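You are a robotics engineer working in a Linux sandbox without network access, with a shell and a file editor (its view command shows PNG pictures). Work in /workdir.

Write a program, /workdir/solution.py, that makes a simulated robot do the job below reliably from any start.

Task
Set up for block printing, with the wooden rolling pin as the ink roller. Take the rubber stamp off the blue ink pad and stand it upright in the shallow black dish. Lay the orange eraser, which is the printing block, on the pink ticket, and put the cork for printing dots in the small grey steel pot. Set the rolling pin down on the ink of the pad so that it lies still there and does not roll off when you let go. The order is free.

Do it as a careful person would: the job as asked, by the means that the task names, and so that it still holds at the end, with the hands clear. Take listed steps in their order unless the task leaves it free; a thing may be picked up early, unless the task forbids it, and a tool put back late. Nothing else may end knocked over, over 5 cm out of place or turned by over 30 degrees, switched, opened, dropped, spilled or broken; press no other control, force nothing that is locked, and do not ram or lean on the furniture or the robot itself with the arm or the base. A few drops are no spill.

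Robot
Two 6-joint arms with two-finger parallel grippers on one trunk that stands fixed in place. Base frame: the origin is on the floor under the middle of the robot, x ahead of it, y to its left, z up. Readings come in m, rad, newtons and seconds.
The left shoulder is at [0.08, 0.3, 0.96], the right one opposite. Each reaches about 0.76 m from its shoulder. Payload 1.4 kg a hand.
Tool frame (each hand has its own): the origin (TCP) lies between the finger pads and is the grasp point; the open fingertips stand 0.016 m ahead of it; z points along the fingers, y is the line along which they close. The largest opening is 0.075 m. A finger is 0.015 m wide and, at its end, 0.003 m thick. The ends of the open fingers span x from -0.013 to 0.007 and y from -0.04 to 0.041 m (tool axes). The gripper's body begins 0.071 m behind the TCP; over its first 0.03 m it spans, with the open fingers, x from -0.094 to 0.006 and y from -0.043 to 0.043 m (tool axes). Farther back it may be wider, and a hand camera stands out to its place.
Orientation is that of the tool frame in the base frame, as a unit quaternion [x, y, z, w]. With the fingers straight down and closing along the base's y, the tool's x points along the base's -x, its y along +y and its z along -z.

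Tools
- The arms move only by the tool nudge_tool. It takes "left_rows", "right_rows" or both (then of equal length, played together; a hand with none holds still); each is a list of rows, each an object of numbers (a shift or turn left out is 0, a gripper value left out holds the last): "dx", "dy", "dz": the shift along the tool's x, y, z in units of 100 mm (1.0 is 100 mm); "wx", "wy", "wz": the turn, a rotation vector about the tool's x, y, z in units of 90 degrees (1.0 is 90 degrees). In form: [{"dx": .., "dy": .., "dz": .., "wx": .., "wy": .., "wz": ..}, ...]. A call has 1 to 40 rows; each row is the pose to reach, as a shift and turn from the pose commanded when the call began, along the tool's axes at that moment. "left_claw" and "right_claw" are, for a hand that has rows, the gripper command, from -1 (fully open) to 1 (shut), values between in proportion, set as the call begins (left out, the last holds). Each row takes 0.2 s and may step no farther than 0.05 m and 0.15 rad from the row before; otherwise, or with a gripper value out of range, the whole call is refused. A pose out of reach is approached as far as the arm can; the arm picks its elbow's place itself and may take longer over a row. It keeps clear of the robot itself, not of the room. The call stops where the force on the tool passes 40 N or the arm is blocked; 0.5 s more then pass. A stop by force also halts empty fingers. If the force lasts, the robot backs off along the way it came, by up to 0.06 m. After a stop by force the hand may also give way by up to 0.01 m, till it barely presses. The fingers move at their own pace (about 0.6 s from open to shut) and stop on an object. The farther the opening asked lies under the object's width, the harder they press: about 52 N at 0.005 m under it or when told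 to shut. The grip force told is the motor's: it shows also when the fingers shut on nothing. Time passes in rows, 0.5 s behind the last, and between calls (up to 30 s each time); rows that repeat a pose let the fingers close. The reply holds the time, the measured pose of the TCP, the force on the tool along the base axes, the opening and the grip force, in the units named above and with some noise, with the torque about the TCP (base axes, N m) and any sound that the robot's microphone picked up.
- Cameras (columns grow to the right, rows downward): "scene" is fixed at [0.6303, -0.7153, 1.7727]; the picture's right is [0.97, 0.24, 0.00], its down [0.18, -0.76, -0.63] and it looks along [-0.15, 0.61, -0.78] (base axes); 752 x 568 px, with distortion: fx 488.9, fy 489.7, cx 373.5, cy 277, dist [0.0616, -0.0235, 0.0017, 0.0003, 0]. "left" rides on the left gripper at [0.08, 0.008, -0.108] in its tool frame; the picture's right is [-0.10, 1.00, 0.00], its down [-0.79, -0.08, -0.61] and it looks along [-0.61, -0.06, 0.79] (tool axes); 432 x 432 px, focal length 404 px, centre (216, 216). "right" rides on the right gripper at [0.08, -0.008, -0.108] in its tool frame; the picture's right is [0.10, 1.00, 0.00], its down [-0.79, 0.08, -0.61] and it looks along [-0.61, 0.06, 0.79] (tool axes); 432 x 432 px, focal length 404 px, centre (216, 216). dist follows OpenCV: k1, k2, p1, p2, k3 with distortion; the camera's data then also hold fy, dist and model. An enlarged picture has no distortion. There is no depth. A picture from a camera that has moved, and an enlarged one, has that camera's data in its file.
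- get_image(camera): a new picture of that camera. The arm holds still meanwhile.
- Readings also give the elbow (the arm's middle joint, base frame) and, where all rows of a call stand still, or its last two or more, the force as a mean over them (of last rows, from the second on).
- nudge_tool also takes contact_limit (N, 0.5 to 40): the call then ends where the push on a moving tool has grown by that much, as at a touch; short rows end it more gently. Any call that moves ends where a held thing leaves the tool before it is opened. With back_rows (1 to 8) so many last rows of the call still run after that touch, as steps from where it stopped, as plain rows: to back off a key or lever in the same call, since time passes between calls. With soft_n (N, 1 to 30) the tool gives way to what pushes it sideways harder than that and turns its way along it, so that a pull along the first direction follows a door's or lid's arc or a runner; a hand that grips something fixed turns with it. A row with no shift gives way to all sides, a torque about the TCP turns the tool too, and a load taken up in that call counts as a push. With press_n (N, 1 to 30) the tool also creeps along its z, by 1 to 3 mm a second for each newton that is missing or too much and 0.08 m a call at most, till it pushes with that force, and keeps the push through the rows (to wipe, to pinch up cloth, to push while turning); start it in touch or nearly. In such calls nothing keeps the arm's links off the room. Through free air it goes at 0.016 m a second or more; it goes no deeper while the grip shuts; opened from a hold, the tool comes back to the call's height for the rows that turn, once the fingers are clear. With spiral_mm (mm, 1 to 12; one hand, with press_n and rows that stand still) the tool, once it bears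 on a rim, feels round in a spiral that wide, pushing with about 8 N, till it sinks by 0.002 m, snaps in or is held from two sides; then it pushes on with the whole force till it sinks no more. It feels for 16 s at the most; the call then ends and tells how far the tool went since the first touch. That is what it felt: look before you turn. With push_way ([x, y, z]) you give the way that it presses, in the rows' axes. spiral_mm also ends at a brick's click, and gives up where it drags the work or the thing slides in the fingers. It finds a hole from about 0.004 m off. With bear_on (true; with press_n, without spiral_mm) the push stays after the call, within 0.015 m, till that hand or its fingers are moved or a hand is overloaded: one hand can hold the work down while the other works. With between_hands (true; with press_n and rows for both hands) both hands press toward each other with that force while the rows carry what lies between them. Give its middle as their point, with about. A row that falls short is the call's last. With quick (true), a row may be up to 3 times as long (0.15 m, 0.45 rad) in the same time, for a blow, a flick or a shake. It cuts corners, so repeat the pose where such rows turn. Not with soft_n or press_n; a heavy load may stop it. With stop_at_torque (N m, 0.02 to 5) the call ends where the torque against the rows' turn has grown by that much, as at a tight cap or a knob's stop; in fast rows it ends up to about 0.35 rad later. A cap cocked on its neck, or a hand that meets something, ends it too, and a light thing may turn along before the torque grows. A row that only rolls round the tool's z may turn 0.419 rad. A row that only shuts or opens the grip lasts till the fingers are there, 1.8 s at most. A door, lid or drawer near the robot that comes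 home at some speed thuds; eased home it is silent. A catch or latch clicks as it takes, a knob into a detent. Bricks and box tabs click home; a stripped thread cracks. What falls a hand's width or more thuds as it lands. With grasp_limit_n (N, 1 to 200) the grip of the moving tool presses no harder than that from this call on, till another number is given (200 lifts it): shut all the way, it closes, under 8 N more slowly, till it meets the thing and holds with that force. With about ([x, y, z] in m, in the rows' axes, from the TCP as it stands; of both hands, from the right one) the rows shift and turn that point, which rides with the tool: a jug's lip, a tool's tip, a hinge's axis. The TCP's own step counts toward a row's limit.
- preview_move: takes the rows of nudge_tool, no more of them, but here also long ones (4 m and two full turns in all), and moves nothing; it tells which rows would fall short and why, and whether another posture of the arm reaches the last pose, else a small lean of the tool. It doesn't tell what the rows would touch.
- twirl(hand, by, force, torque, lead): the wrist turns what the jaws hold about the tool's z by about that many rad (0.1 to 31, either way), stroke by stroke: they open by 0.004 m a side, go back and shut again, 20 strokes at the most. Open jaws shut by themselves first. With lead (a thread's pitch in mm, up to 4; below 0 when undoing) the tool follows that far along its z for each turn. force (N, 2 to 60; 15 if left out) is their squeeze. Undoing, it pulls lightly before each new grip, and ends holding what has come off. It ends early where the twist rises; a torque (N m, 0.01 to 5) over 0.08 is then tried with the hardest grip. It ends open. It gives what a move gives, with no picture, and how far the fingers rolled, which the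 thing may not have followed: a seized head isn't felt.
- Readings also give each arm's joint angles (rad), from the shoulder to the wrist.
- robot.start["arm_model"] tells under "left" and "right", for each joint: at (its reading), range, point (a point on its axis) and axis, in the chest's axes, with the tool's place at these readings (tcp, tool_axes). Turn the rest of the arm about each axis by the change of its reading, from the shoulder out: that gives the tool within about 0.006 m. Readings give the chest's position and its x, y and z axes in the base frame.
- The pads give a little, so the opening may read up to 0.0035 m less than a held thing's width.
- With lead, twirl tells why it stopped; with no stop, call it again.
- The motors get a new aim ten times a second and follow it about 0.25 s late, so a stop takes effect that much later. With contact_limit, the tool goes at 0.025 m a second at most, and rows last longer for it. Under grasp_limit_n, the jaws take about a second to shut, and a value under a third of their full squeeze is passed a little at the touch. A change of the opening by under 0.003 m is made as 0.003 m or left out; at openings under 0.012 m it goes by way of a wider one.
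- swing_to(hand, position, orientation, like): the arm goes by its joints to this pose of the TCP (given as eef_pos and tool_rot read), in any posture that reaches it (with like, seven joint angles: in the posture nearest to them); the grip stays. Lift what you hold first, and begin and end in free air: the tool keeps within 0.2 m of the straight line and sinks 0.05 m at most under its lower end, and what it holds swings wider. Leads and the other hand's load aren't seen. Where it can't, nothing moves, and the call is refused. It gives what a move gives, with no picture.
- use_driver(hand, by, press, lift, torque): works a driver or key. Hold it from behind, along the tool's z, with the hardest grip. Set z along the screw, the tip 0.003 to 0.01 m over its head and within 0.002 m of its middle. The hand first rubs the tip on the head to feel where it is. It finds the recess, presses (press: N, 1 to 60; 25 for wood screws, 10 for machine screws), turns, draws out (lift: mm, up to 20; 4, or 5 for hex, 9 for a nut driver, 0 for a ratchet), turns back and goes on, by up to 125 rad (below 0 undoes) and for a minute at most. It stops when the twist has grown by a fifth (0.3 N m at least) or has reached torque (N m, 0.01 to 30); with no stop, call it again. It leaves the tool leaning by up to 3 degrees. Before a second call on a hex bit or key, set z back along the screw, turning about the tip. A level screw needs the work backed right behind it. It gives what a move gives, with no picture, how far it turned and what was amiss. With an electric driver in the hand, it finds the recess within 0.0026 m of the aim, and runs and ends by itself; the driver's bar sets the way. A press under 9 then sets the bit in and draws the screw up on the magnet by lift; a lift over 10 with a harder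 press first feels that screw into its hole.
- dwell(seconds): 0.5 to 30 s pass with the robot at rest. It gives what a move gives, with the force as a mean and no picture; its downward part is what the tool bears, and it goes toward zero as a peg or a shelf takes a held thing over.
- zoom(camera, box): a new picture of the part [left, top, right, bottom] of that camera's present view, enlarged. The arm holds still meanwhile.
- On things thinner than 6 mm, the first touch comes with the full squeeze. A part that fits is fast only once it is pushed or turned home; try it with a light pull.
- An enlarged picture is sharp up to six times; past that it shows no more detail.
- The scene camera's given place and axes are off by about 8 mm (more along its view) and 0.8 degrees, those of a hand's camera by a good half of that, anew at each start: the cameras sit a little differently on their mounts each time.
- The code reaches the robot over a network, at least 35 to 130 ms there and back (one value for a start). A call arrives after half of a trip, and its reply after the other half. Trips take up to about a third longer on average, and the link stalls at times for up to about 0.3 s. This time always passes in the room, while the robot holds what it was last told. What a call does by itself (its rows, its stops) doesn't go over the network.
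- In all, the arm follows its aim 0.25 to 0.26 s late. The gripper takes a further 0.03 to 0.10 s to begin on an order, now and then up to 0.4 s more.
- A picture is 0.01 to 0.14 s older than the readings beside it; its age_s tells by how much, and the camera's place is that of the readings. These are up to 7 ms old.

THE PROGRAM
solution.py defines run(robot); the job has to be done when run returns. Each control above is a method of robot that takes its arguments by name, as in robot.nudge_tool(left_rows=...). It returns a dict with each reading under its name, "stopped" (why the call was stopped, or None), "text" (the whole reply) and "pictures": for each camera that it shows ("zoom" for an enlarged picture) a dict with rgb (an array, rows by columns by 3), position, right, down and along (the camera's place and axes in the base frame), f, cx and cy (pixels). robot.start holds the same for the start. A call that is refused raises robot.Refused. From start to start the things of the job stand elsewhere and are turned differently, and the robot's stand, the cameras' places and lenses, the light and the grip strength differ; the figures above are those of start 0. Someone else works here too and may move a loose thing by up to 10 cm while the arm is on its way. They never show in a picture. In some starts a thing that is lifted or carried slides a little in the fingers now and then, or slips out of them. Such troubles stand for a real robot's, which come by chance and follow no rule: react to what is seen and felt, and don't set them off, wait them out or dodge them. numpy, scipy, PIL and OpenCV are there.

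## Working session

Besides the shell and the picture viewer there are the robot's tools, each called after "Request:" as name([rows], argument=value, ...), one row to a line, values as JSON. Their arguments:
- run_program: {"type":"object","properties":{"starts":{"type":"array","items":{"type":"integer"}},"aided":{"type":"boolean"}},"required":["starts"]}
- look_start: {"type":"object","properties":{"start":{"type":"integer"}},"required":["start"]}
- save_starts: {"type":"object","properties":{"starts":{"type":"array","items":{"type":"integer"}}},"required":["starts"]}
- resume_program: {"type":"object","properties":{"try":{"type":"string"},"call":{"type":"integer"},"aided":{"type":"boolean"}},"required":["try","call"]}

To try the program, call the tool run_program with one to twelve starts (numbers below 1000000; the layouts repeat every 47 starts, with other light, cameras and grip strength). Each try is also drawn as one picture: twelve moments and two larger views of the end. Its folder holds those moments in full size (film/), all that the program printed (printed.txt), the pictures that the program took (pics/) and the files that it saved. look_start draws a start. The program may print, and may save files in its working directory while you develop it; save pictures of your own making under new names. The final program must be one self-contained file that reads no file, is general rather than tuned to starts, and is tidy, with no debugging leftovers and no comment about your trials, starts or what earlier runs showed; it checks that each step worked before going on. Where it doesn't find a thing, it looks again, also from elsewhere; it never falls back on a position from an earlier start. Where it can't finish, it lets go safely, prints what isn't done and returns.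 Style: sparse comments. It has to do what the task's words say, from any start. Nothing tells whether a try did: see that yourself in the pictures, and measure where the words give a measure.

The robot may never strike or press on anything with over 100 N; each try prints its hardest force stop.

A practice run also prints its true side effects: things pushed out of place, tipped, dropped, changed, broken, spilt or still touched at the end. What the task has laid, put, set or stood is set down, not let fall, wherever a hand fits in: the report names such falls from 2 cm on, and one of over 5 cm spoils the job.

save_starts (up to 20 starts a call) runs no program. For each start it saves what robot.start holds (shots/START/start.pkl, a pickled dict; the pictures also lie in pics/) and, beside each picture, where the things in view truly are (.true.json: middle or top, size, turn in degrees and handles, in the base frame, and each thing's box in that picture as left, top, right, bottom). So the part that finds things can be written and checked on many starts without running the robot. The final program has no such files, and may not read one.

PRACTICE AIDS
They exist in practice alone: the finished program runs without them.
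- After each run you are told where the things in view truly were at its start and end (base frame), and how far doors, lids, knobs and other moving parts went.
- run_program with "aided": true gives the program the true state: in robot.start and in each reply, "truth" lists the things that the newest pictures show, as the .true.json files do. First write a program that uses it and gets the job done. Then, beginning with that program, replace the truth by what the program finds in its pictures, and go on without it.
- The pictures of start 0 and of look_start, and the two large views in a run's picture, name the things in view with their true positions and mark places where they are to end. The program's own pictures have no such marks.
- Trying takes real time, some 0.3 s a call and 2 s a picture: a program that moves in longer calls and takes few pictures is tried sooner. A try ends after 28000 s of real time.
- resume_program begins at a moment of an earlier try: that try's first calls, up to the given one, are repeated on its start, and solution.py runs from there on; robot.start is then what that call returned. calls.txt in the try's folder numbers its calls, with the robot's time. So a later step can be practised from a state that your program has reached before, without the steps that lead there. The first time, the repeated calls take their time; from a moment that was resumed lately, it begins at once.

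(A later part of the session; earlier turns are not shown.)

```bash
cd /workdir && cat src/d_kin.py src/f_arm.py src/g_plan.py
```

```text
class Linkage:
    """One arm's kinematics, from the robot's own model."""

    JOINTS = [0, 1, 3, 4, 5, 6]

    def __init__(self, model, chest):
        pick = lambda key: np.array(model[key], float)[self.JOINTS]
        self.at, self.range, self.axes = pick("at"), pick("range"), unit(pick("axis"))
        self.points = pick("point") + chest
        axes = Rotation.from_matrix(np.array(model["tool_axes"]).T).as_matrix()
        self.tool = Pose(np.array(model["tcp"]) + chest, axes)
        base, shoulder, elbow, wrist, swivel, roll = self.points
        centre = roll + self.axes[5] * ((swivel - roll) @ self.axes[5])
        self.centre = self.tool.local(centre)
        self.offset = length((shoulder - base)[:2])
        self.links = length(np.diff([shoulder, elbow, wrist, centre], axis=0))
        self.zero, self.signs = np.zeros(6), np.ones(6)
        angles = self.solve(self.tool)[0]
        signs = [np.sign(self.solve(self.forward(self.at + 0.05 * e))[0] - angles) @ e
                 for e in np.eye(6)]
        self.signs = np.array(signs)
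        self.zero = self.at - self.signs * angles

    def frames(self, q):
        pose, frames = Pose(), []
        for point, axis, angle in zip(self.points, self.axes, np.moveaxis(q - self.at, -1, 0)):
            R = about(axis, angle)
            pose = pose * Pose(point - R @ point, R)
            frames.append(pose)
        return frames

    def forward(self, q):
        return self.frames(q)[-1] * self.tool

    def hinges(self, q):
        frames = self.frames(q)
        points = np.stack([f.p + f.R @ p for f, p in zip(frames, self.points)], -2)
        return points, np.stack([f.R @ a for f, a in zip(frames, self.axes)], -2)

    def jacobian(self, q, point):
        points, axes = self.hinges(q)
        return np.hstack([np.cross(axes, point - points), axes]).T

    def solve(self, pose):
        """Joint angles for tool poses, and by how much each lies within reach (m)."""
        upper, fore, wrist = self.links
        centre = pose.p + pose.R @ self.centre - self.points[0]
        swing = np.arctan2(centre[..., 1], centre[..., 0])
        R = about(UP, -swing) @ pose.R
        x, z = R[..., 0], R[..., 2]
        pitch = np.arctan2(z[..., 0], -z[..., 2])
        swivel = np.arcsin(np.clip(z[..., 1], -1, 1))
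        back = np.stack([-np.cos(pitch), 0 * pitch, -np.sin(pitch)], -1)
        roll = np.arctan2((np.cross(back, x) * z).sum(-1), (back * x).sum(-1))
        out = length(centre[..., :2]) - self.offset - wrist * np.sin(pitch)
        up = centre[..., 2] + self.points[0, 2] - self.points[1, 2] + wrist * np.cos(pitch)
        reach = np.hypot(out, up)
        bend = np.arccos(np.clip((reach ** 2 - upper ** 2 - fore ** 2) / (2 * upper * fore), -1, 1))
        lean = np.arctan2(out, up) - np.arctan2(fore * np.sin(bend), upper + fore * np.cos(bend))
        angles = np.stack([swing, lean, bend, np.pi - pitch - lean - bend, swivel, roll], -1)
        return self.zero + self.signs * angles, upper + fore - reach


class Arm:
    """One arm: its readings, their errors, and its moves. Poses here are true ones."""

    # Spread of the errors: joint offsets, joint sag per lever, twist of the base, twist of the camera.
    DOUBT = np.r_[[0.015] * 3, [0.04] * 3, [0.02] * 6, [0.001] * 3, 0.004, 0.02, 0, [0.0045] * 3, [0.008] * 3]
    # How far friction holds each joint behind its command.
    LAG = np.array([0.1, 0.4, 0.12, 0.12, 0.22, 0.2]) * DEG

    def __init__(self, robot, side):
        self.robot, self.side = robot, side
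        self.linkage = Linkage(robot.start["arm_model"][side], np.array(robot.start["chest position"]))
        self.errors, self.tip, self.drift = np.zeros(len(self.DOUBT)), Pose(), Pose()
        self.read(robot.start)
        self.mount = self.reading.inverse() * View.of(robot.start["pictures"][side]).pose
        self.command, self.target = self.reading, self.q
        self.bias, self.heading = np.zeros(6), np.zeros(6)

    def read(self, reply):
        value = lambda name: reply[f"{self.side}_{name}"]
        self.reading = Pose(value("eef_pos"), Rotation.from_quat(value("tool_rot")).as_matrix())
        self.q, self.gap = self.linkage.solve(self.reading)[0], value("finger_gap")

    def deviation(self, q):
        points, axes = self.linkage.hinges(q)
        hand = self.linkage.forward(q).apply(np.array([(-0.03, 0, -0.1)]))
        levers = (np.cross(UP, hand - points) * axes).sum(-1)
        return self.errors[:6] + self.errors[6:12] * levers

    def base(self):
        foot = Pose(self.linkage.points[0])
        return foot.moved(self.errors[12:18]) * foot.inverse()

    def flange(self, q):
        return self.base() * self.linkage.forward(q + self.deviation(q))

    def camera(self, q):
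        return self.flange(q) * self.mount.moved(self.errors[18:])

    def tool(self, q):
        return self.drift * self.flange(q) * self.tip

    def reach(self, pose):
        """How far within reach tool poses are (m)."""
        q, slack = self.linkage.solve((self.drift * self.base()).inverse() * pose * self.tip.inverse())
        q = q - self.errors[:6]
        room = np.minimum(q - self.linkage.range[:, 0], self.linkage.range[:, 1] - q).min(-1)
        return np.minimum(slack, 0.1 * room)

    def joints(self, pose):
        q = self.linkage.solve((self.drift * self.base()).inverse() * pose * self.tip.inverse())[0]
        return q - self.deviation(q - self.errors[:6])

    def picture(self, picture):
        """The angles at which the hand's picture was taken, and the picture with the hand masked."""
        view = View.of(picture)
        q = self.linkage.solve(view.pose * self.mount.inverse())[0]
        view.pose = self.camera(q)
        view.mask[340:] = 0
        for side in (-1, 1):
            view.hide((self.flange(q) * self.tip).apply(finger_corners(self.gap, side)), 0.001 if self.errors.any() else 0.004)
        return q, view

    def hide_in(self, view):
        tool, hinges = self.tool(self.q), self.linkage.hinges(self.q)[0]
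        for side in (-1, 1):
            view.hide(tool.apply(finger_corners(self.gap, side)), 0.003)
        for first, last, margin in ((0, 9, 0.022), (9, 12, 0.04), (12, 15, 0.012), (15, 16, 0.025)):
            view.hide(tool.apply(BALLS[~IN_FINGER][first:last]), margin)
        for i, margin in enumerate((0.06, 0.06, 0.08, 0.05, 0.05)):
            view.hide(hinges[i:i + 2], margin)

    def find_fingers(self, pictures):
        """Places the open fingers by their outline in the hand's pictures."""
        stand = Pose(2 * UP)
        views = [View.of(picture) for picture in pictures]
        for view in views:
            view.pose = stand * self.mount.moved(self.errors[18:])
        fingers = Thing("fingers", [Wire(FINGER_EDGE * [1, side, 1], 0.003) for side in (-1, 1)], [], 0)
        pose, score, _ = fit(fingers, stand, views, np.diag([0.006] * 3 + [0, 0, 0.03])[[0, 1, 2, 5]], rounds=4)
        self.tip = pose.shifted(-stand.p)
        return score

    def swing(self, q):
        """Goes by the joints; the commanded pose is known again afterwards."""
        self.command, self.target = self.linkage.forward(q), q
        self.read(self.robot.swing_to(hand=self.side, position=self.command.p.tolist(), like=np.insert(q, 2, 0).tolist(),
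                                      orientation=Rotation.from_matrix(self.command.R).as_quat().tolist()))
        self.bias, self.heading = np.zeros(6), np.clip((q - self.q) / self.LAG, -1, 1)

    def play(self, poses, **options):
        for first in range(0, len(poses.p), 24):
            part = poses[first:first + 24]
            steps = self.command.inverse() * part
            rows = [dict(zip(("dx", "dy", "dz", "wx", "wy", "wz"), row))
                    for row in np.hstack([steps.p / 0.1, rotvec(steps.R) / (90 * DEG)]).tolist()]
            reply = self.robot.nudge_tool(**{f"{self.side}_rows": rows}, **options)
            self.read(reply)
            self.command = part[-1]
            if reply["stopped"]:
                self.swing(self.q)
                raise Trouble(f"the {self.side} arm was stopped: {reply['stopped']}")

    def follow(self, waypoints, pace):
        """Goes through joint angles at a pace in m a row, leading each joint by its lag, and eases in."""
        path = np.vstack([self.q, waypoints])
        path = np.vstack([np.linspace(a, b, 8, endpoint=False) for a, b in zip(path, path[1:])] + [path[-1]])
        poses = self.linkage.forward(path)
        twists = poses[:-1].twist_to(poses[1:])
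        way = np.r_[0, np.cumsum(np.maximum(length(twists[:, :3]), 0.3 * length(twists[:, 3:])) + 1e-9)]
        marks = [way[-1]]
        while (step := min(pace, 0.001 + 0.6 * (way[-1] - marks[0]), 0.002 + 0.5 * marks[0])) < marks[0]:
            marks.insert(0, marks[0] - step)
        rows = np.array([np.interp(marks, way, column) for column in path.T]).T
        aims = []
        for before, q in zip(np.vstack([self.q, rows]), rows):
            self.heading = np.clip(self.heading + (q - before) / (0.1 * DEG), -1, 1)
            aims.append(q + self.bias + self.LAG * self.heading)
        self.target = path[-1]
        self.play(self.linkage.forward(np.array(aims)))

    def line(self, pose, pace=0.006):
        start = self.tool(self.q)
        twist = start.twist_to(pose)
        count = int(length(twist[:3]) / 0.01) + 1
        self.follow([self.joints(start.moved(twist * (k + 1) / count)) for k in range(count)], pace)

    def settle(self, pose, tolerance, tries=5):
        """Goes straight to the pose, learning what the arm falls short by; returns the error left."""
        for _ in range(tries):
            self.line(pose)
            self.bias = np.clip(self.bias + 0.85 * (self.target - self.q), -2.5 * DEG, 2.5 * DEG)
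            error = self.tool(self.q).p - pose.p
            if length(error) < tolerance:
                break
        return error

    def wait(self, seconds):
        self.read(self.robot.dwell(seconds=seconds))

    def grip(self, gap, **options):
        options[f"{self.side}_claw"] = float(np.clip(1 - 2 * gap / OPEN, -1, 1))
        self.play(Pose([self.command.p] * 3, [self.command.R] * 3), **options)


# Ways to take each thing: places on it (mm), headings against its long axis and the most skew (degrees),
# width (mm), the lean that is still easy (degrees), and a cost.
GRIPS = {
    "stamp": [([(0, 0, 62)], np.arange(0, 360, 10), 0, 31, 14, 0)],
    "pin": [([(0, 0, 0)], [0, 180], 0, 55, 20, 0)],
    "eraser": [(grid(span(16, 8), [0], [0]), [0, 180], 35, 22, 8, 0), ([(0, 0, 0)], [90, 270], 5, 62, 3, 3)],
    "cork": [(grid(span(10, 5), [0], [0]), [0, 180], 30, 20, 12, 0), ([(0, 0, 0)], [90, 270], 10, 40, 6, 1.5)],
}
GOALS = {"stamp": "dish", "cork": "pot", "eraser": "ticket", "pin": "pad"}
FLOORS = {"dish": 0.007, "pot": 0.003, "ticket": 0.002, "pad": 0.016}
Move = namedtuple("Move", "cost tool hover gap")
Plan = namedtuple("Plan", "cost arm pick width")


def attitude(heading, lean, tilt):
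    """Fingers down, tilted forward about their closing line and leant sideways."""
    return about(UP, heading) @ about(EX, lean) @ about(EY, -tilt) @ DOWN


def shortfall(value, wanted, scale):
    return (np.maximum(wanted - value, 0) / scale) ** 2


def nearness(points, radii, obstacles):
    free = np.full(points.shape[:-2], 0.05)
    for thing in obstacles:
        if length(points[..., ::5, :] - thing.pose.p).min() < thing.radius + 0.1:
            free = np.minimum(free, (thing.distance(points) - radii).min(-1))
    return free


def room(tools, gap, obstacles, fingers_low=True):
    """The free distance round the hand at each pose."""
    points = hand_points(tools, gap)
    height = points[..., 2] - RADII - COUNTER + 0.02 * fingers_low * IN_FINGER
    return np.minimum(height.min(-1), nearness(points, RADII, obstacles))


def grips(thing):
    """Yields the width and the tool poses that take the thing alike, with their openings and costs."""
    for places, headings, most_skew, width, easy_lean, extra in GRIPS[thing.name]:
        places = np.array(places) / 1000
        place, heading, skew = grid(np.arange(len(places)), headings, span(most_skew, 5)).T
        centres, skew = thing.pose.apply(places)[place.astype(int)], skew * DEG
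        heading = thing.pose.yaw + heading * DEG + skew
        flat = extra + (skew / (20 * DEG)) ** 2 + (places[place.astype(int), 0] / 0.014) ** 2
        for lean, tilt in grid(span(2 * easy_lean, easy_lean / 3), np.r_[-20:40:5, 40:53:2.5]) * DEG:
            R = attitude(heading, lean, tilt)
            spare = 0.024 if thing.name == "stamp" else 0.02 - 0.02 * abs(lean) * (thing.name != "pin")
            gap = np.minimum(width / 1000 / np.cos(skew) + 0.024 * np.tan(abs(skew)) + spare, OPEN)
            if thing.name in ("stamp", "pin"):
                tools = Pose(centres - R @ [-0.004, 0, 0.002], R)
            else:
                tools = Pose(centres - R @ [0, 0, 0.01], R)
                low = (hand_points(tools, gap)[..., 2] - RADII)[:, IN_FINGER].min(-1)
                tools = tools.shifted(np.outer(thing.pose.apply(thing.skin)[:, 2].min() + 0.0005 - low, UP))
                closing = R[..., 1]
                aside = ((centres - tools.p) * closing).sum(-1) / (1 - closing[:, 2] ** 2)
                tools = tools.shifted(closing * [1, 1, 0] * aside[:, None])
            yield width / 1000, tools, gap, flat + (lean / (easy_lean * DEG)) ** 2 + (tilt / (45 * DEG)) ** 2


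def settled(hold, thing):
    """A thing's pose in the tool's frame once the fingers have centred it and turned it to lie along them."""
    if thing.name == "stamp":
        return hold.shifted(-EY * hold.apply(0.062 * UP[None])[0, 1])
    axis = hold.R[:, 0]
    square = np.sign(axis[1]) * EY if abs(axis[1]) > 0.8 else unit(axis * [1, 0, 1])
    R = turn(np.cross(axis, square)) @ hold.R
    return Pose(hold.p * [1, 0, 1], R)


def resting(thing, spots, turns):
    """The thing's poses for every pair of a spot to rest on and a rotation, with the indices of both."""
    i, j = grid(np.arange(len(spots)), np.arange(len(turns))).T
    depth = (turns[:, 2] @ thing.skin.T).min(-1)
    return Pose(spots[i] - np.outer(depth[j], UP), turns[j]), i, j


def goal_poses(thing, goal):
    """Poses in which the thing may be left on its goal, and their costs."""
    floor = goal.pose.shifted(UP * FLOORS[goal.name])
    if thing.name == "pin":
        offsets = grid(span(0.02, 0.01), span(0.008, 0.008), [0])
        yaw, flip, roll = grid(span(40, 5), [0, 180], span(45, 5)).T * DEG
        poses, i, j = resting(thing, floor.apply(offsets), about(UP, goal.pose.yaw + yaw + flip) @ about(EX, roll))
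        return poses, (length(offsets / [0.015, 0.007, 1]) ** 2)[i] + (yaw[j] / (18 * DEG)) ** 2
    if thing.name == "stamp":
        offsets = np.vstack([circle(0, 0, 1), circle(0.009, 0)])
        yaw, roll, pitch = grid(np.arange(0, 360, 10), span(6, 6), span(6, 6)).T * DEG
        poses, i, j = resting(thing, floor.apply(offsets), about(UP, yaw) @ about(EX, roll) @ about(EY, pitch))
        return poses, 1.5 * (i > 0) + (np.hypot(roll, pitch)[j] / (4 * DEG)) ** 2
    offsets = grid(span(0.045, 0.015), span(0.024, 0.012), [0])
    yaw, roll, pitch = grid(np.arange(0, 360, 15), span(12, 12), span(10, 10)).T * DEG
    poses, i, j = resting(thing, floor.apply(offsets), about(UP, yaw) @ about(EX, roll) @ about(EY, pitch))
    corners = floor.local(poses.apply(grid([-0.031, 0.031], [-0.011, 0.011], [0])))
    inside = ([0.0635, 0.038] - abs(corners[..., :2])).min((1, 2))
    return poses, (shortfall(inside, 0.006, 0.007) + (length(offsets)[i] / 0.03) ** 2
                   + (roll[j] / (10 * DEG)) ** 2 + (pitch[j] / (7 * DEG)) ** 2)


def pot_tools(arm, load, pot):
    """Tool poses that hold the cork low in the pot, and their costs."""
    way = pot.pose.p - arm.linkage.points[0]
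    heading, lean, tilt, depth = grid(np.arctan2(way[1], way[0]) / DEG + span(110, 22), span(36, 6),
                                      np.arange(-18, 43, 6), [0.02, 0.026, 0.032, 0.038, 0.044]).T
    R = attitude(heading * DEG, lean * DEG, tilt * DEG)
    points = np.concatenate([hand_points(Pose(R=R), 0.03)[:, IN_FINGER], Pose(R=R).apply(load[::4])], 1)
    bottom = points[..., 2].min(1)
    inside = (points[..., 2] < (bottom + depth + 0.004)[:, None])[..., None]
    middle = (np.where(inside, points, -1).max(1) + np.where(inside, points, 1).min(1)) / 2
    tools = Pose(pot.pose.p + np.c_[-middle[:, :2], 0.065 - depth - bottom], R)
    fall = tools.apply(load[::4])[..., 2].min(1) - pot.pose.p[2] - FLOORS["pot"]
    return tools, (np.maximum(fall - 0.014, 0) / 0.008) ** 2 + (np.hypot(lean, tilt) / 30) ** 2


def best_move(arm, tools, gap, cost, obstacles, rise, load=None, limit=np.inf, floor=None):
    """The cheapest tool pose that the arm reaches with room to spare, on its way in as well."""
    slack = arm.reach(tools)
    cost = np.where(slack > 0.003, cost + shortfall(slack, 0.012, 0.007), np.inf)
    gap, order, best = np.broadcast_to(gap, cost.shape), np.argsort(cost), None
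    for first in range(0, min(len(order), 1500), 50):
        some = order[first:first + 50]
        some = some[cost[some] < limit]
        if not len(some):
            break
        ends = tools[some]
        inward, closing = unit((arm.linkage.points[0] - ends.p) * [1, 1, 0]), ends.R[..., 1]
        away = np.full_like(inward, np.nan)
        for slant in (0.9, 0.6, 0.4, 0.2, 0):
            way = UP + slant * inward
            way -= closing * (way * closing).sum(-1, keepdims=True)
            way *= rise / way[:, 2:]
            reached = arm.reach(ends.shifted(way)) > np.minimum(slack[some], 0.008) - 0.001
            away[reached] = way[reached]
        stages = ends.shifted(np.linspace(0, 1, 6)[:, None, None] * np.nan_to_num(away))
        free = room(stages, gap[some], obstacles).min(0)
        if load is not None:
            beside = [thing for thing in obstacles if thing is not floor]
            free = np.minimum(free, nearness(stages.apply(load), 0, beside).min(0))
        total = cost[some] + shortfall(free, 0.009, 0.0035)
        total[(free < 0.002) | np.isnan(away[:, 0])] = np.inf
        i = total.argmin()
        if total[i] < limit:
            limit = total[i]
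            best = Move(limit, ends[i], ends[i].shifted(away[i]), gap[some[i]])
    return best


def route(arm, q, gap, obstacles, load=None):
    """Joint waypoints to q, with the shoulder raised just enough to pass over everything."""
    best = -np.inf, None
    ends = arm.tool(np.array([arm.q, q]))
    for level in np.r_[0, ends.p[:, 2].min() + np.r_[0.02:0.13:0.02, 0.16, 0.2]]:
        lever = length((ends.p - arm.linkage.points[1])[:, :2])
        lifts = np.outer(np.maximum(level - ends.p[:, 2], 0) / lever, np.eye(6)[1])
        corners = np.array([arm.q, arm.q - lifts[0], q - lifts[1], q])
        tools = arm.tool(np.vstack([np.linspace(a, b, n) for a, b, n in zip(corners, corners[1:], (6, 50, 6))]))
        free = room(tools, gap, obstacles, fingers_low=False)
        if load is not None:
            points = tools.apply(load)
            free = np.minimum.reduce([free, nearness(points, 0, obstacles), points[..., 2].min(-1) - COUNTER])
        gone = np.minimum(length(tools.p - ends.p[0]) * 0.3 + free[0], length(tools.p - ends.p[1]) * 0.3 + free[-1])
        spare = (free - np.minimum(gone - 0.004, 0.022)).min()
        if spare > best[0]:
            best = spare, corners[1:]
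        if spare > 0:
            break
    return best[1]


class Planner:
    """Chooses grips and releases among the things as they stand."""

    def __init__(self, scene):
        self.scene, self.arms, self.things = scene, scene.arms, scene.things

    def obstacles(self, but=None):
        return [thing for thing in self.scene.placed() if thing.name != "ticket" and thing is not but]

    def onto_goal(self, thing):
        goal = self.things[GOALS[thing.name]]
        if not goal.pose:
            raise Trouble(f"the {goal.name} is not to be found")
        return goal, None if thing.name == "cork" else goal_poses(thing, goal)

    def aside(self, thing):
        """Poses on bare wood from which the thing is easily taken on to its goal, and their costs."""
        goal = self.things[GOALS[thing.name]].pose or thing.pose
        shoulder = min((arm.linkage.points[0] for arm in self.arms), key=lambda p: length(p - goal.p))
        spots = grid(np.arange(0.43, 0.68, 0.02), np.arange(-0.24, 0.3, 0.02), [COUNTER])
        way = (spots - shoulder)[:, :2]
        cost = shortfall(0.47, length(way), 0.08) + (length(spots - thing.pose.p) / 0.25) ** 2
        poses, i, j = resting(thing, spots, about(UP, np.arange(0, 360, 15) * DEG))
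        askew = wrap(2 * (poses.yaw - np.arctan2(way[i, 1], way[i, 0]))) / 2
        cost = cost[i] + (askew / (30 * DEG)) ** 2 * (thing.name in ("cork", "eraser"))
        cost += shortfall(self.scene.clearing(poses.apply(thing.skin[::5])).min(-1), 0.03, 0.009)
        best = np.argsort(cost)[:400]
        roll, pitch = grid(span(*{"stamp": (6, 6), "eraser": (12, 12)}.get(thing.name, (45, 15))), span(8, 8)).T * DEG
        k, m = grid(best, np.arange(len(roll))).T
        R = poses.R[k] @ about(EX, roll[m]) @ about(EY, pitch[m])
        poses = Pose(spots[i[k]] - np.outer((R[:, 2] @ thing.skin.T).min(-1), UP), R)
        return None, (poses, cost[k] + (pitch[m] / (7 * DEG)) ** 2 + (roll[m] / roll.max()) ** 2)

    def vantage(self, arm, point):
        """A tool pose from which the hand's camera looks down on the point."""
        heading, lean, tilt, distance = grid(np.arange(0, 360, 20), span(30, 15), span(40, 10), [0.2, 0.26]).T
        R = attitude(heading * DEG, lean * DEG, tilt * DEG)
        sight = R @ arm.mount.R @ unit(np.array([0, -0.2, 1]))
        tools = Pose(point - distance[:, None] * sight - R @ arm.mount.p, R)
        cost = (np.arccos(-sight[:, 2]) / (15 * DEG)) ** 2 + distance + shortfall(tools.p[:, 2], COUNTER + 0.12, 0.02)
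        return best_move(arm, tools, arm.gap, cost, self.obstacles(), 0.001)

    def pick(self, arm, thing, tools, gap, cost, limit=np.inf):
        rise = {"stamp": 0.045, "pin": 0.055}.get(thing.name, 0.04)
        return best_move(arm, tools, gap, cost, self.obstacles(), rise, limit=limit)

    def place(self, arm, thing, hold, width, target, limit=np.inf):
        """The best release of the held thing at a target: what it goes on, and its poses unless in the pot."""
        (goal, poses), load = target, hold.apply(thing.skin[::3])
        gap = min(width + (0.02 if thing.name == "pin" else 0.012), OPEN)
        if poses is None:
            tools, cost = pot_tools(arm, hold.apply(thing.skin), goal)
            return best_move(arm, tools, gap - 0.003, cost, self.obstacles(thing), 0.06, load, limit)
        tools, cost = poses[0] * hold.inverse(), poses[1]
        if thing.name == "pin":
            cost = cost + (np.arcsin(tools.R[:, 2, 1]) / (18 * DEG)) ** 2
        rise = {"stamp": 0.045, "pin": 0.05}.get(thing.name, 0.035)
        return best_move(arm, tools, gap, cost, self.obstacles(thing), rise, load, limit, goal)

    def transfer(self, thing, target, limit):
        """The cheapest plan that brings the thing to the target."""
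        options = []
        for width, tools, gap, cost in grips(thing):
            for arm in self.arms:
                reached = arm.reach(tools) > 0.003
                if reached.any():
                    options.append((cost[reached].min(), arm, width, tools, gap, cost))
        best = None
        for bound, arm, width, *grip in sorted(options, key=lambda option: option[0]):
            if bound >= limit:
                break
            if not (pick := self.pick(arm, thing, *grip, limit)):
                continue
            hold = settled(pick.tool.inverse() * thing.pose, thing)
            if place := self.place(arm, thing, hold, width, target, limit - pick.cost):
                limit = pick.cost + place.cost
                best = Plan(limit, arm, pick, width)
        return best
```

```bash
cd /workdir && cat src/i_job.py
```

```text
class Job:
    """The steps of the job, each checked before the next."""

    def __init__(self, robot):
        self.robot, self.scene = robot, Scene(robot)
        self.arms, self.things = self.scene.arms, self.scene.things
        self.planner = Planner(self.scene)
        self.hold = None
        self.tries = dict.fromkeys(GOALS, 0)

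    def travel(self, arm, q):
        if abs(arm.q - PARKED).max() < 0.1:
            arm.follow([READY], 0.035)
        held = self.scene.held
        load = self.hold.apply(held.skin[::3]) if held else None
        arm.follow(route(arm, q, arm.gap, self.planner.obstacles(held), load), 0.02 if held else 0.035)

    def park(self, arm):
        if abs(arm.q - PARKED).max() > 0.1:
            self.travel(arm, READY)
            arm.bias, arm.drift = np.zeros(6), Pose()
            arm.follow([PARKED], 0.035)

    def survey(self):
        for arm in self.arms:
            self.park(arm)
        self.scene.draw_map(self.scene.tiles())

    def peek(self, point):
        """A hand's picture of the point from above, if a hand gets there."""
        moves = [(move, arm) for arm in self.arms if (move := self.planner.vantage(arm, point))]
        if not moves:
            return None
        move, arm = min(moves, key=lambda item: item[0].cost)
        self.park(self.arms[arm is self.arms[0]])
        self.travel(arm, arm.joints(move.tool))
        return self.scene.hand_view(arm)

    def check_pot(self, expected):
        pot = self.things["pot"]
        view = pot.pose and self.peek(pot.pose.p + UP * 0.05)
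        if view:
            self.scene.update([view], pot)
        self.scene.potted = self.scene.cork_in_pot(view) if view and pot.pose else expected

    def hunt(self, thing):
        """Looks for a thing with the hands' cameras, from where it was last seen outward."""
        if thing.name == "cork":
            self.check_pot(False)
        points = grid([0.48, 0.66], span(0.45, 0.15), [COUNTER])
        for point in sorted(points, key=lambda p: length(p - thing.last_seen)):
            if thing.pose or thing not in self.scene.loose():
                break
            if view := self.peek(point):
                self.scene.locate(thing, [view], anywhere=True)
        for arm in self.arms:
            self.park(arm)

    def check_hold(self, arm, views):
        """Corrects the place of the held thing in the hand, if it has clearly slid."""
        held, tool = self.scene.held, arm.tool(arm.q)
        x, y, z = tool.R.T
        twists = np.array([np.r_[x, 0, 0, 0], np.r_[z, 0, 0, 0], np.r_[0, 0, 0, y / max(held.radius, 0.03)]])
        same, slid = (judge(held, tool * self.hold, views, twists * reach, self.scene.others(held))
                      for reach in (0.001, 0.014))
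        if slid.seen > 0.25 and slid.score > max(same.score + 0.06, SURE):
            self.hold = tool.inverse() * slid.pose
        held.pose = tool * self.hold

    def look(self, arm, wanted=None):
        """Looks with the hand and the scene camera; tells how far anything has moved."""
        tool, held = arm.tool(arm.q), self.scene.held
        if held:
            held.pose = tool * self.hold
        views = [self.scene.hand_view(arm), self.scene.tile(*tool.p[:2], 0.24)]
        if held:
            self.check_hold(arm, views)
        return self.scene.update(views, wanted)

    def descend(self, arm, hover, tool, stop):
        """Comes in from the hover pose to a height above the tool pose, looking again halfway."""
        way = hover.p - tool.p
        arm.settle(hover, 0.003, 3)
        arm.settle(tool.shifted(way / 2), 0.0025, 2)
        if self.look(arm) > 0.01:
            raise Trouble("something has been moved")
        arm.settle(tool.shifted(way / way[2] * (stop + 0.008)), 0.0025, 2)
        if arm.settle(tool.shifted(way / way[2] * stop), 0.0015, 3)[2] > 0.006:
            raise Trouble("something is in the way")

    def press(self, arm, tool):
        """Lowers the hand to the pose and on until it is lightly borne."""
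        for depth in np.arange(0.002, 0.015, 0.003):
            arm.line(tool.shifted(-UP * depth), 0.002)
            if arm.tool(arm.q).p[2] > tool.p[2] - depth + 0.003:
                break

    def take(self, thing, plan):
        """Grips and lifts the thing; returns the move that would put it back."""
        arm, move, planned = plan.arm, plan.pick, thing.pose
        arm.grip(move.gap)
        self.travel(arm, arm.joints(move.hover))
        if self.look(arm, thing) > 0.01:
            raise Trouble("something has been moved")
        shift = thing.shift_from(planned)
        hover, tool = shift * move.hover, shift * move.tool
        try:
            self.descend(arm, hover, tool, {"eraser": 0.005, "cork": 0.002}.get(thing.name, 0))
            if thing.name == "eraser":
                self.press(arm, tool)
            arm.grip(0, grasp_limit_n=50 if thing.name == "pin" else 30)
            if not plan.width - 0.007 < arm.gap < plan.width + 0.005:
                raise Trouble(f"the {thing.name} was not gripped")
        except Trouble:
            arm.grip(move.gap)
            arm.line(hover)
            raise
        tool = arm.tool(arm.q)
        self.scene.held, self.hold = thing, settled(tool.inverse() * thing.pose, thing)
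        return Move(0, tool, hover, move.gap)

    def line_up(self, arm, thing, target):
        """Carries the thing over its target; returns the release, checked by sight."""
        for _ in range(4):
            goal, poses = target(thing)
            if not (move := self.planner.place(arm, thing, self.hold, arm.gap + 0.002, (goal, poses))):
                raise Trouble(f"the {thing.name} cannot be put there as it is held")
            self.travel(arm, arm.joints(move.hover))
            planned, hold = goal and goal.pose, self.hold
            moved = self.look(arm, goal)
            if moved == np.inf:
                raise Trouble(f"the {goal.name} has gone from its place")
            if moved < 0.01 and length(self.hold.apply(thing.skin) - hold.apply(thing.skin)).max() < 0.012:
                shift = goal.shift_from(planned) if goal else Pose()
                slip = Pose(hold.p - self.hold.p) if poses else Pose()
                return Move(0, shift * move.tool * slip, shift * move.hover * slip, move.gap), not poses
        raise Trouble(f"the {thing.name} could not be lined up")

    def release(self, arm, thing, move):
        if thing.name == "pin":
            arm.grip(arm.gap + 0.006)
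            arm.wait(2)
        arm.grip(move.gap)
        self.scene.held, thing.pose = None, arm.tool(arm.q) * self.hold
        if thing.name == "pin":
            arm.wait(2)
        arm.line(move.hover, 0.004)

    def put(self, arm, thing, target):
        move, into_pot = self.line_up(arm, thing, target)
        try:
            self.descend(arm, move.hover, move.tool, 0 if into_pot else 0.007)
            if not into_pot:
                self.press(arm, move.tool)
        except Trouble:
            arm.line(move.hover)
            raise
        self.release(arm, thing, move)
        if into_pot:
            thing.pose = None
            self.check_pot(True)

    def confirm_held(self, arm, thing):
        arm.wait(1)
        if self.scene.held and arm.gap < 0.008:
            self.scene.held, thing.pose = None, None
            thing.last_seen = arm.tool(arm.q).p
            raise Trouble(f"the {thing.name} has slipped out")

    def carry(self, arm, thing, target, back):
        """Sets the held thing down at the target or, failing that, aside or where it came from."""
        for attempt, target in enumerate([target] * 3 + [self.planner.aside]):
            try:
                if attempt == 0:
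                    arm.settle(back.hover, 0.006, 2)
                elif not self.things[GOALS[thing.name]].pose:
                    self.travel(arm, arm.joints(back.hover))
                    thing.pose = arm.tool(arm.q) * self.hold
                    self.scene.locate_all(self.scene.tiles())
                return self.put(arm, thing, target)
            except Trouble as trouble:
                if not self.scene.held:
                    raise
                self.confirm_held(arm, thing)
                print(trouble)
        self.travel(arm, arm.joints(back.hover))
        arm.settle(back.tool.shifted(UP * 0.007), 0.003, 2)
        self.press(arm, back.tool)
        self.release(arm, thing, back)

    def bring(self, thing):
        """Brings the thing to its goal or, where that is too hard, to a better place first."""
        for needed in (self.things[GOALS[thing.name]], thing):
            if not needed.pose:
                self.hunt(needed)
        if self.scene.is_done(thing.name):
            return
        if not thing.pose:
            raise Trouble(f"the {thing.name} is not to be found")
        target = self.planner.onto_goal
        plan = self.planner.transfer(thing, target(thing), 20)
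        if not plan or plan.cost > 7:
            if relay := self.planner.transfer(thing, self.planner.aside(thing), plan.cost - 3 if plan else 30):
                plan, target = relay, self.planner.aside
        if not plan:
            raise Trouble(f"the {thing.name} is out of reach")
        self.carry(plan.arm, thing, target, self.take(thing, plan))

    def work(self):
        for arm in self.arms:
            arm.line(arm.reading.shifted([-0.02, 0, max(0.0, 1.025 - arm.reading.p[2])]), 0.03)
            arm.follow([PARKED], 0.035)
            arm.swing(PARKED)
        self.scene.calibrate()
        while True:
            self.survey()
            todo = [name for name in GOALS if not self.scene.is_done(name)]
            if "stamp" in todo and self.scene.lies_on("stamp", "pad"):
                todo = [name for name in todo if name != "pin"]
            todo = [name for name in todo if self.tries[name] < 6]
            if not todo:
                return
            name = min(todo, key=lambda name: self.tries[name] // 3)
            self.tries[name] += 1
            try:
                self.bring(self.things[name])
            except Trouble as trouble:
                print(trouble)
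                if self.scene.held:
                    return


def run(robot):
    job = Job(robot)
    job.work()
    for name, goal in GOALS.items():
        if not job.scene.is_done(name):
            print(f"not done: the {name} is not in its place ({goal})")
```

```bash
cd /workdir && cat src/c_vision.py src/e_grain.py
```

```text
Sighting = namedtuple("Sighting", "score seen pose")
UNSEEN = Sighting(0.0, 0.0, None)


def blur(image, sigma):
    return cv2.GaussianBlur(image, (0, 0), sigma)


def ramp(value, start, end):
    return np.clip((value - start) / (end - start), 0, 1)


def sample(image, uv, how=cv2.INTER_LINEAR):
    flat = uv.reshape(-1, 2).astype(np.float32)
    padded = np.resize(flat, (len(flat) // 1024 + 1, 1024, 2))
    values = cv2.remap(image, padded, None, how).reshape(-1, *image.shape[2:])
    return values[:len(flat)].reshape(uv.shape[:-1] + image.shape[2:])


def contrast(change):
    return np.sqrt(change ** 2 @ np.float32([1, 2.5, 2.5]))


class View:
    """A picture with its camera's pose, and a mask of the pixels that show the room."""

    def __init__(self, rgb, pose, focal, centre):
        self.rgb, self.pose, self.focal, self.centre = rgb, pose, focal, np.array(centre)
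        self.mask = np.pad(np.ones(np.subtract(rgb.shape[:2], 6), np.uint8), 3)
        r, g, b = np.moveaxis(np.log(blur(rgb.astype(np.float32), 0.6) + 6), -1, 0)
        self.tones = np.dstack([(r + g + b) / 3, r - g, g - b])
        self.maps = {}

    @classmethod
    def of(cls, picture):
        axes = np.array([picture[key] for key in ("right", "down", "along")]).T
        pose = Pose(picture["position"], Rotation.from_matrix(axes).as_matrix())
        return cls(picture["rgb"], pose, picture["f"], (picture["cx"] - 0.5, picture["cy"] - 0.5))

    def project(self, points, pose=None):
        d = (pose or self.pose).local(points)
        return np.clip(self.centre + self.focal * d[..., :2] / np.maximum(d[..., 2:], 1e-3), -2e4, 2e4)

    def rays(self, uv):
        return np.concatenate([(uv - self.centre) / self.focal, np.ones_like(uv[..., :1])], -1)

    def shows(self, uv):
        return sample(self.mask, uv, cv2.INTER_NEAREST) > 0

    def hide(self, points, margin, mask=None):
        """Masks what lies within a margin (m) of the points' hull."""
        points = points[self.pose.local(points)[:, 2] > 0.02]
        if len(points):
            mask = self.mask if mask is None else mask
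            hull = cv2.convexHull(self.project(points).astype(np.int32))
            cv2.fillConvexPoly(mask, hull, 0)
            cv2.polylines(mask, [hull], True, 0, int(2 * margin * self.focal / length(points - self.pose.p).mean()) + 1)

    def coarseness(self):
        """The length of each pixel on the counter."""
        rays = self.rays(np.dstack(np.indices(self.mask.shape)[::-1]))
        dip = np.maximum(-unit(rays) @ self.pose.R[2], 1e-3)
        return (self.pose.p[2] - COUNTER) / self.focal / dip ** 2

    def grain_at(self, point):
        """The length of the pixel that shows this point of the counter."""
        return length(self.pose.p - point) ** 2 / self.focal / max(self.pose.p[2] - point[2], 1e-3)

    def across(self, normals):
        return unit((normals @ self.pose.R)[..., :2])

    def wood_tone(self):
        a, b = self.tones[::4, ::4, 1], self.tones[::4, ::4, 2]
        wood = (self.mask[::4, ::4] > 0) & (a > 0.05) & (a < 0.5) & (b > 0.15) & (b < 0.7)
        return np.median(self.tones[::4, ::4][wood], 0) if wood.any() else np.float32([4.7, 0.2, 0.32])

    def colour(self, name):
        """How well each pixel has the colour, judged against the counter's wood."""
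        if name not in self.maps:
            light, a, b = np.moveaxis(blur(self.tones, 1.5) - self.wood_tone(), -1, 0)
            grey = ramp(a + b, -0.2, -0.33) * ramp(a + b, -1.0, -0.8) * ramp(a, 0.02, -0.05)
            wood = ramp(abs(a), 0.25, 0.15) * ramp(b, -0.2, -0.12) * ramp(b, 0.6, 0.45)
            self.maps.update(
                grey=grey, wood=wood, shade=ramp(light, -0.2, -0.6), dark=grey * ramp(light, 0, -0.35),
                tan=wood * ramp(b - np.maximum(1.2 * a, -0.03), 0, 0.16),
                brown=ramp(a, 0.01, 0.07) * ramp(a, 0.32, 0.22) * ramp(b, 0.05, 0.13),
                pink=ramp(a, 0.02, 0.1) * ramp(b, -0.2, -0.35) * ramp(a, 0.7, 0.55),
                blue=ramp(a + b, -0.85, -1.1), orange=ramp(a, 0.18, 0.3) * ramp(b, 0.25, 0.45))
        return self.maps[name]

    def ridges(self):
        """Edge strength in eight directions, spread by a few pixels."""
        if "ridges" not in self.maps:
            dv, du = np.gradient(blur(self.tones, 1.0), axis=(0, 1))
            whole = np.hypot(contrast(du), contrast(dv))
            layers = []
            for angle in np.arange(8, dtype=np.float32) * np.pi / 8:
                part = contrast(du * np.cos(angle) + dv * np.sin(angle))
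                strength = part ** 2 / (part ** 2 + 0.03 ** 2) * (part / (whole + 1e-6)) ** 6
                layers.append(cv2.dilate(blur(strength, 1.0), np.ones((5, 5))))
            self.maps["ridges"] = np.dstack(layers)
        return self.maps["ridges"]


def on_counter(pose, rays):
    d = rays @ pose.R.T
    return pose.p + d * (COUNTER - pose.p[2]) / np.minimum(d[..., 2:], -1e-3)


MAP_CELL, MAP_CORNER, MAP_SIZE = 0.001, np.array([0.26, -0.72, COUNTER]), (1440, 720)


def flatten(view, image):
    """An image of the view laid onto the counter's plane: rows go along x, columns along y."""
    lens = np.c_[view.focal * np.eye(3, 2), np.r_[view.centre, 1]]
    plane = np.c_[EY * MAP_CELL, EX * MAP_CELL, MAP_CORNER - view.pose.p]
    return cv2.warpPerspective(image, lens @ view.pose.R.T @ plane, MAP_SIZE,
                               flags=cv2.INTER_LINEAR | cv2.WARP_INVERSE_MAP)


def mosaic(tiles):
    """Joins scene pictures into the one that their camera would take straight down."""
    total, weights = 0, 1e-6
    for tile in tiles:
        inside = np.minimum(cv2.distanceTransform(tile.mask, cv2.DIST_L2, 3), 40)
        weight = flatten(tile, np.float32(inside * (MAP_CELL / tile.coarseness()) ** 2))
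        total, weights = total + flatten(tile, tile.rgb) * weight[..., None], weights + weight
    eye = tiles[0].pose.p
    pose = Pose(eye, np.array([EY, EX, -UP]).T)
    view = View((total / weights[..., None]).astype(np.uint8), pose, (eye[2] - COUNTER) / MAP_CELL,
                (eye - MAP_CORNER)[1::-1] / MAP_CELL)
    view.mask = cv2.erode((weights > 1e-3).astype(np.uint8), np.ones((5, 5)))
    return view


def hidden(points, eye, solids, way=1, margin=-0.0007):
    """Which points lie behind (way -1: before) or in any of the (thing, pose) pairs."""
    sight = eye - points
    steps = way * np.r_[0.002:0.03:0.002, 0.03:0.2:0.005]
    path = points[:, None] + unit(sight)[:, None] * np.minimum(steps, length(sight)[:, None])[..., None]
    behind = np.zeros(len(points), bool)
    for thing, pose in solids:
        if length(path[::4, ::4] - pose.p).min() < thing.radius + 0.04:
            behind |= thing.distance(path, pose).min(1) < margin
    return behind


def covered(thing, points, eye, others):
    """Which of the thing's points are hidden, or could be mistaken for a thing of like colour behind."""
    alike = [(other, pose) for other, pose in others if other.tan and thing.tan and other.radius > thing.radius]
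    return hidden(points, eye, others) | hidden(points, eye, alike, -1, 0.003)


def edge_profiles(view, uv, normal, pixel, reach, spread):
    """Edge quality (0 to 1) along each normal, in steps of `pixel` pixels."""
    along = normal[:, ::-1] * [1, -1]
    offsets = np.arange(-reach - 1, reach + 2)[:, None, None] * normal[:, None, None]
    offsets = offsets + np.linspace(-2, 2, 5)[:, None] * along[:, None, None]
    tones = sample(view.tones, uv[:, None, None] + pixel * offsets).mean(2)
    strength = contrast(tones[:, 2:] - tones[:, :-2]).astype(np.float32)
    peak = cv2.dilate(strength, np.ones((1, 5))) + 1e-6
    quality = peak ** 2 / (peak ** 2 + 0.075 ** 2) * (strength / peak) ** 2
    return cv2.dilate(quality, np.ones((1, 2 * spread + 1)))


def fit(thing, pose, views, freedoms, others=(), rounds=3):
    """Moves the pose within the freedoms (twists) to where the outline meets the pictures' edges.

    Returns the pose, the mean edge quality and how much of an outline was in sight in all views.
    """
    freedoms = np.array(freedoms, float)
    lever = thing.radius * 0.8
    sizes = length(freedoms[:, :3]) + lever * length(freedoms[:, 3:])
    limit = 12000 ** (1 / len(sizes)) / 2
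    score = seen = 0.0
    for left in range(rounds, 0, -1):
        cell = max(sizes.max() / limit, 0.0003)
        counts = np.maximum(np.round(sizes / cell), 1)
        trials = grid(*(span(1, 1 / n) for n in counts)).astype(np.float32)
        total, weight, seen = np.zeros(len(trials)), 0.0, 0.0
        for view in views:
            points, normals, weights = thing.outline(pose, view.pose.p)
            keep = (weights > 0) & (points[:, 2] > COUNTER - 0.01) & ~hidden(points, view.pose.p, [(thing, pose)])
            whole = weights[keep].sum()
            keep &= view.shows(view.project(points)) & ~covered(thing, points, view.pose.p, others)
            if keep.sum() < 4:
                continue
            points, normal, weights = points[keep], view.across(normals[keep]), weights[keep]
            uv = view.project(points)
            scale = view.focal / length(pose.p - view.pose.p)
            pixel = max(1.0, scale * min(max(cell, 0.0004), 0.001))
            moves = [view.project(points + 0.01 * (f[:3] + np.cross(f[3:], points - pose.p))) - uv for f in freedoms]
            shifts = trials @ np.float32((np.array(moves) * normal).sum(-1) * 100 / pixel)
            reach = int(abs(shifts).max()) + 2
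            quality = edge_profiles(view, uv, normal, pixel, reach, int(0.6 * cell * scale / pixel))
            rows = np.broadcast_to(np.arange(len(uv), dtype=np.float32), shifts.shape)
            total += cv2.remap(quality, shifts + reach, np.ascontiguousarray(rows), cv2.INTER_LINEAR) @ weights
            weight, seen = weight + weights.sum(), seen + weights.sum() / whole
        if weight == 0:
            return pose, 0.0, 0.0
        best = np.argmax(total / weight - 0.01 * (trials ** 2).sum(1))
        pose, score = pose.moved(trials[best] @ freedoms), total[best] / weight
        shrink = np.minimum(2.0 / counts, 0.7)
        freedoms, sizes = freedoms * shrink[:, None], sizes * shrink
    return pose, score, seen


def sliding(thing, shift):
    twists = [np.r_[EX * shift, 0, 0, 0], np.r_[EY * shift, 0, 0, 0], np.r_[0, 0, 0, UP * shift / thing.radius]]
    return twists if thing.period else twists[:2]


def judge(thing, pose, views, freedoms, others):
    """Fits the thing near a pose and scores its edges and colours there."""
    pose, edges, seen = fit(thing, pose, views, freedoms, others)
    paint = 0
    for colour, weight, points in thing.paint:
        points, values = pose.apply(points), []
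        for view in views:
            uv = view.project(points)
            shown = view.shows(uv) & ~covered(thing, points, view.pose.p, others + [(thing, pose)] * (weight < 0))
            values += list(sample(view.colour(colour), uv)[shown])
        paint += weight * np.mean(values or [0.5])
    return Sighting((paint + 1.5 * edges) / 2.5, seen, pose)


def paint_score(thing, poses, view):
    score = 0
    for colour, weight, points in thing.paint:
        uv = view.project(poses.apply(points))
        shown = view.shows(uv)
        score = score + weight * (sample(view.colour(colour), uv) * shown).sum(-1) / np.maximum(
            shown.sum(-1), 0.5 * len(points))
    return score


def candidates(thing, view, spots, rests, others, count=6):
    """The likeliest poses of the thing at any of the spots, best first."""
    colour, _, points = thing.paint[0]
    middles = spots + UP * rests[0].apply(points)[:, 2].mean()
    uv = view.project(middles)
    size = min(int(length(points).max() * view.focal / np.median(length(spots - view.pose.p))), 200)
    likely = view.shows(uv) & (sample(cv2.blur(view.colour(colour), (size, size)), uv) > 0.1)
    if likely.any() and thing.radius < 0.04:
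        likely[likely] = ~covered(thing, middles[likely], view.pose.p, others)
    spots = spots[likely]
    step = min(0.007 / thing.radius, 12 * DEG)
    found, ridges = [], view.ridges()
    for rest in rests:
        for yaw in np.arange(0, thing.period or step, step) if len(spots) else []:
            turned = Pose(R=about(UP, yaw)) * rest
            poses = Pose(spots + turned.p, np.broadcast_to(turned.R, (len(spots), 3, 3)))
            paint = paint_score(thing, Pose(poses.p, turned.R), view)
            top = np.argsort(-paint)[:150]
            points, normals, weights = thing.outline(poses[top], view.pose.p)
            uv, normal = view.project(points), view.across(normals)
            u, v = np.moveaxis(uv.astype(int), -1, 0)
            layer = np.round(np.arctan2(normal[..., 1], normal[..., 0]) * 8 / np.pi).astype(int) % 8
            edges = ridges[v.clip(0, ridges.shape[0] - 1), u.clip(0, ridges.shape[1] - 1), layer]
            scores = paint[top] + 1.5 * (np.where(view.shows(uv), edges, 0.2) * weights).sum(-1) / weights.sum(-1)
            found += [(scores[i], poses[top[i]]) for i in np.argsort(-scores)[:25]]
    results = []
    for _, pose in sorted(found, key=lambda item: -item[0])[:400]:
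        if any(length(pose.p - old.p) < 0.012 and np.trace(pose.R.T @ old.R) > 2.8 for old in results):
            continue
        skin = pose.apply(thing.skin)
        if all(other.distance(skin, at).min() > -0.005 for other, at in others):
            if covered(thing, skin[::7], view.pose.p, others).mean() < 0.6 or not thing.tan:
                results.append(pose)
        if len(results) == count:
            break
    return results


def grain(view, things):
    """The wood's fine pattern laid onto the map, and where it shows."""
    coarseness = view.coarseness()
    wood = np.uint8(view.mask * (view.colour("wood") > 0.8) * (coarseness < 0.004))
    for thing in things:
        view.hide(thing.pose.apply(thing.skin), 0.004, wood)
    light = blur(view.tones[..., 0], np.clip(0.4 * MAP_CELL / np.median(coarseness), 0.3, 1.2))
    weight = cv2.erode(np.float32(flatten(view, 255 * wood) > 250), np.ones((3, 3)))
    mean = lambda image, sigma: blur(image * weight, sigma) / (blur(weight, sigma) + 1e-4)
    light = flatten(view, light)
    fine = mean(light, 1) - mean(light, 4)
    return np.clip(fine / np.sqrt(mean(fine ** 2, 10) + 1e-5), -2.5, 2.5) * weight, weight


def grain_matches(chart, view, things, half, reach, step):
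    """Rays of the view, the points of the chart that look the same, and how alike they are."""
    pattern, weight = grain(view, things)
    filled = cv2.blur(weight, (2 * half + 1,) * 2)
    wide, rows = half + reach, []
    for i, j in wide + step * np.argwhere(filled[wide:-wide:step, wide:-wide:step] > 0.7):
        patch = pattern[i - half:i + half + 1, j - half:j + half + 1]
        likeness = cv2.matchTemplate(chart[i - wide:i + wide + 1, j - wide:j + wide + 1], patch, cv2.TM_CCORR)
        a, b = np.unravel_index(likeness.argmax(), likeness.shape)
        if not (0 < a < 2 * reach and 0 < b < 2 * reach):
            continue
        n = likeness[a - 1:a + 2, b - 1:b + 2]
        skew = (n[2, 0] + n[0, 2] - n[0, 0] - n[2, 2]) / 4
        curve = np.array([[2 * n[1, 1] - n[2, 1] - n[0, 1], skew], [skew, 2 * n[1, 1] - n[1, 2] - n[1, 0]]])
        if np.linalg.det(curve) > 0:
            peak = np.clip(np.linalg.solve(curve, [n[2, 1] - n[0, 1], n[1, 2] - n[1, 0]]) / 2, -1, 1)
            rows.append((i, j, 0, i + a - reach + peak[0], j + b - reach + peak[1], 0, n[1, 1] / patch.size))
    rows = np.array(rows).reshape(-1, 7)
    rays = unit(view.pose.local(MAP_CORNER + MAP_CELL * rows[:, :3]))
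    return rays, MAP_CORNER + MAP_CELL * rows[:, 3:6], rows[:, 6]


def misfit(pose, rays, points):
    """Distances on the counter, in units of a match's accuracy across and along the grain."""
    return (on_counter(pose, rays) - points)[:, :2] / [0.0004, 0.0009]


def consensus(pose, rays, points):
    """The turn of the camera that most matches agree on, and which these are."""
    a, b = rays @ pose.R.T, unit(points - pose.p)
    pairs = np.random.default_rng(0).integers(len(a), size=(6000, 2))
    first, second = (a[pairs].prod(1).sum(-1), b[pairs].prod(1).sum(-1))
    pairs = pairs[(abs(np.arccos(first.clip(-1, 1)) - np.arccos(second.clip(-1, 1))) < 0.025) & (first < 0.995)]

    def triad(v):
        u, w = unit(v[:, 0] + v[:, 1]), unit(v[:, 0] - v[:, 1])
        return np.stack([u, w, np.cross(u, w)], -1)

    turns = np.vstack([triad(b[pairs[:1500]]) @ triad(a[pairs[:1500]]).transpose(0, 2, 1), [np.eye(3)]])
    agree = np.array([length(a @ R.T - b) < 0.018 for R in turns[np.trace(turns, 0, 1, 2) > 2.95]])
    best = agree.sum(1).argmax()
    return Pose(pose.p, turns[np.trace(turns, 0, 1, 2) > 2.95][best] @ pose.R), agree[best]


def register(chart, view, things, rough):
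    """Corrects the view's pose by the wood's grain; returns the matches, or None if they are too few."""
    given = view.pose
    doubt = np.repeat([0.03, 0.2] if rough else [0.0015, 0.005], 3)
    stages = [(16, 55, 12, 5), (12, 12, 12, 4), (12, 6, 12, 2)] if rough else [(12, 10, 8, 3)]
    for half, reach, step, scale in stages + [(10, 3, 10 if rough else 7, 1)]:
        rays, points, likeness = grain_matches(chart, view, things, half, reach, step)
        keep = likeness > 0.25
        if reach > 20 and len(rays) > 10:
            view.pose, keep = consensus(view.pose, rays, points)
        if keep.sum() < 8:
            break
        rays, points = rays[keep], points[keep]

        def residuals(x):
            gaps = misfit(given.moved(x), rays, points).ravel() / scale
            return np.r_[np.sign(gaps) * np.sqrt(np.log1p(gaps ** 2)), 2 * x / doubt]

        view.pose = given.moved(least_squares(residuals, given.twist_to(view.pose), x_scale=0.01, max_nfev=30).x)
        good = length(misfit(view.pose, rays, points)) < 2.5
        if scale == 1 and good.sum() > max(40 if rough else 25, 0.4 * len(likeness)):
            return rays[good], points[good]
    view.pose = given
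    return None


def adjust(scene, arms, shots):
    """Fits the arms' errors to their shots (arm, angles, view, matches); returns the scene camera's twist."""
    terms = []
    for arm, q, view, (rays, points) in shots:
        some = np.linspace(0, len(rays) - 1, 60).astype(int)
        rays, points = rays[some], points[some]
        here = misfit(view.pose, rays, points)
        slope = np.array([(misfit(view.pose.moved(1e-5 * e), rays, points) - here).ravel() for e in np.eye(6)]).T / 1e-5
        modes, gains, _ = np.linalg.svd(slope * np.repeat([0.0006, 0.002], 3), full_matrices=False)
        whiten = np.eye(len(modes)) - modes * (1 - 1 / np.hypot(1, gains)) @ modes.T
        terms.append((view.pose, rays, scene.local(points), slope, whiten))
    doubt = np.concatenate([np.repeat([0.02, 0.014], 3)] + [Arm.DOUBT] * len(arms))

    def residuals(x):
        rows = [x]
        for arm, errors in zip(arms, (x * doubt)[6:].reshape(len(arms), -1)):
            arm.errors = errors
            own = [i for i, shot in enumerate(shots) if shot[0] is arm]
            cameras = arm.camera(np.array([shots[i][1] for i in own]))
            for n, i in enumerate(own):
                pose, rays, scene_rays, slope, whiten = terms[i]
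                gaps = misfit(pose, rays, on_counter(scene.moved((x * doubt)[:6]), scene_rays)).ravel()
                rows.append(whiten @ (gaps + slope @ pose.twist_to(cameras[n])))
        return np.concatenate(rows)

    x = least_squares(residuals, np.zeros(len(doubt)), max_nfev=12).x
    residuals(x)
    return x[:6] * doubt[:6]
```

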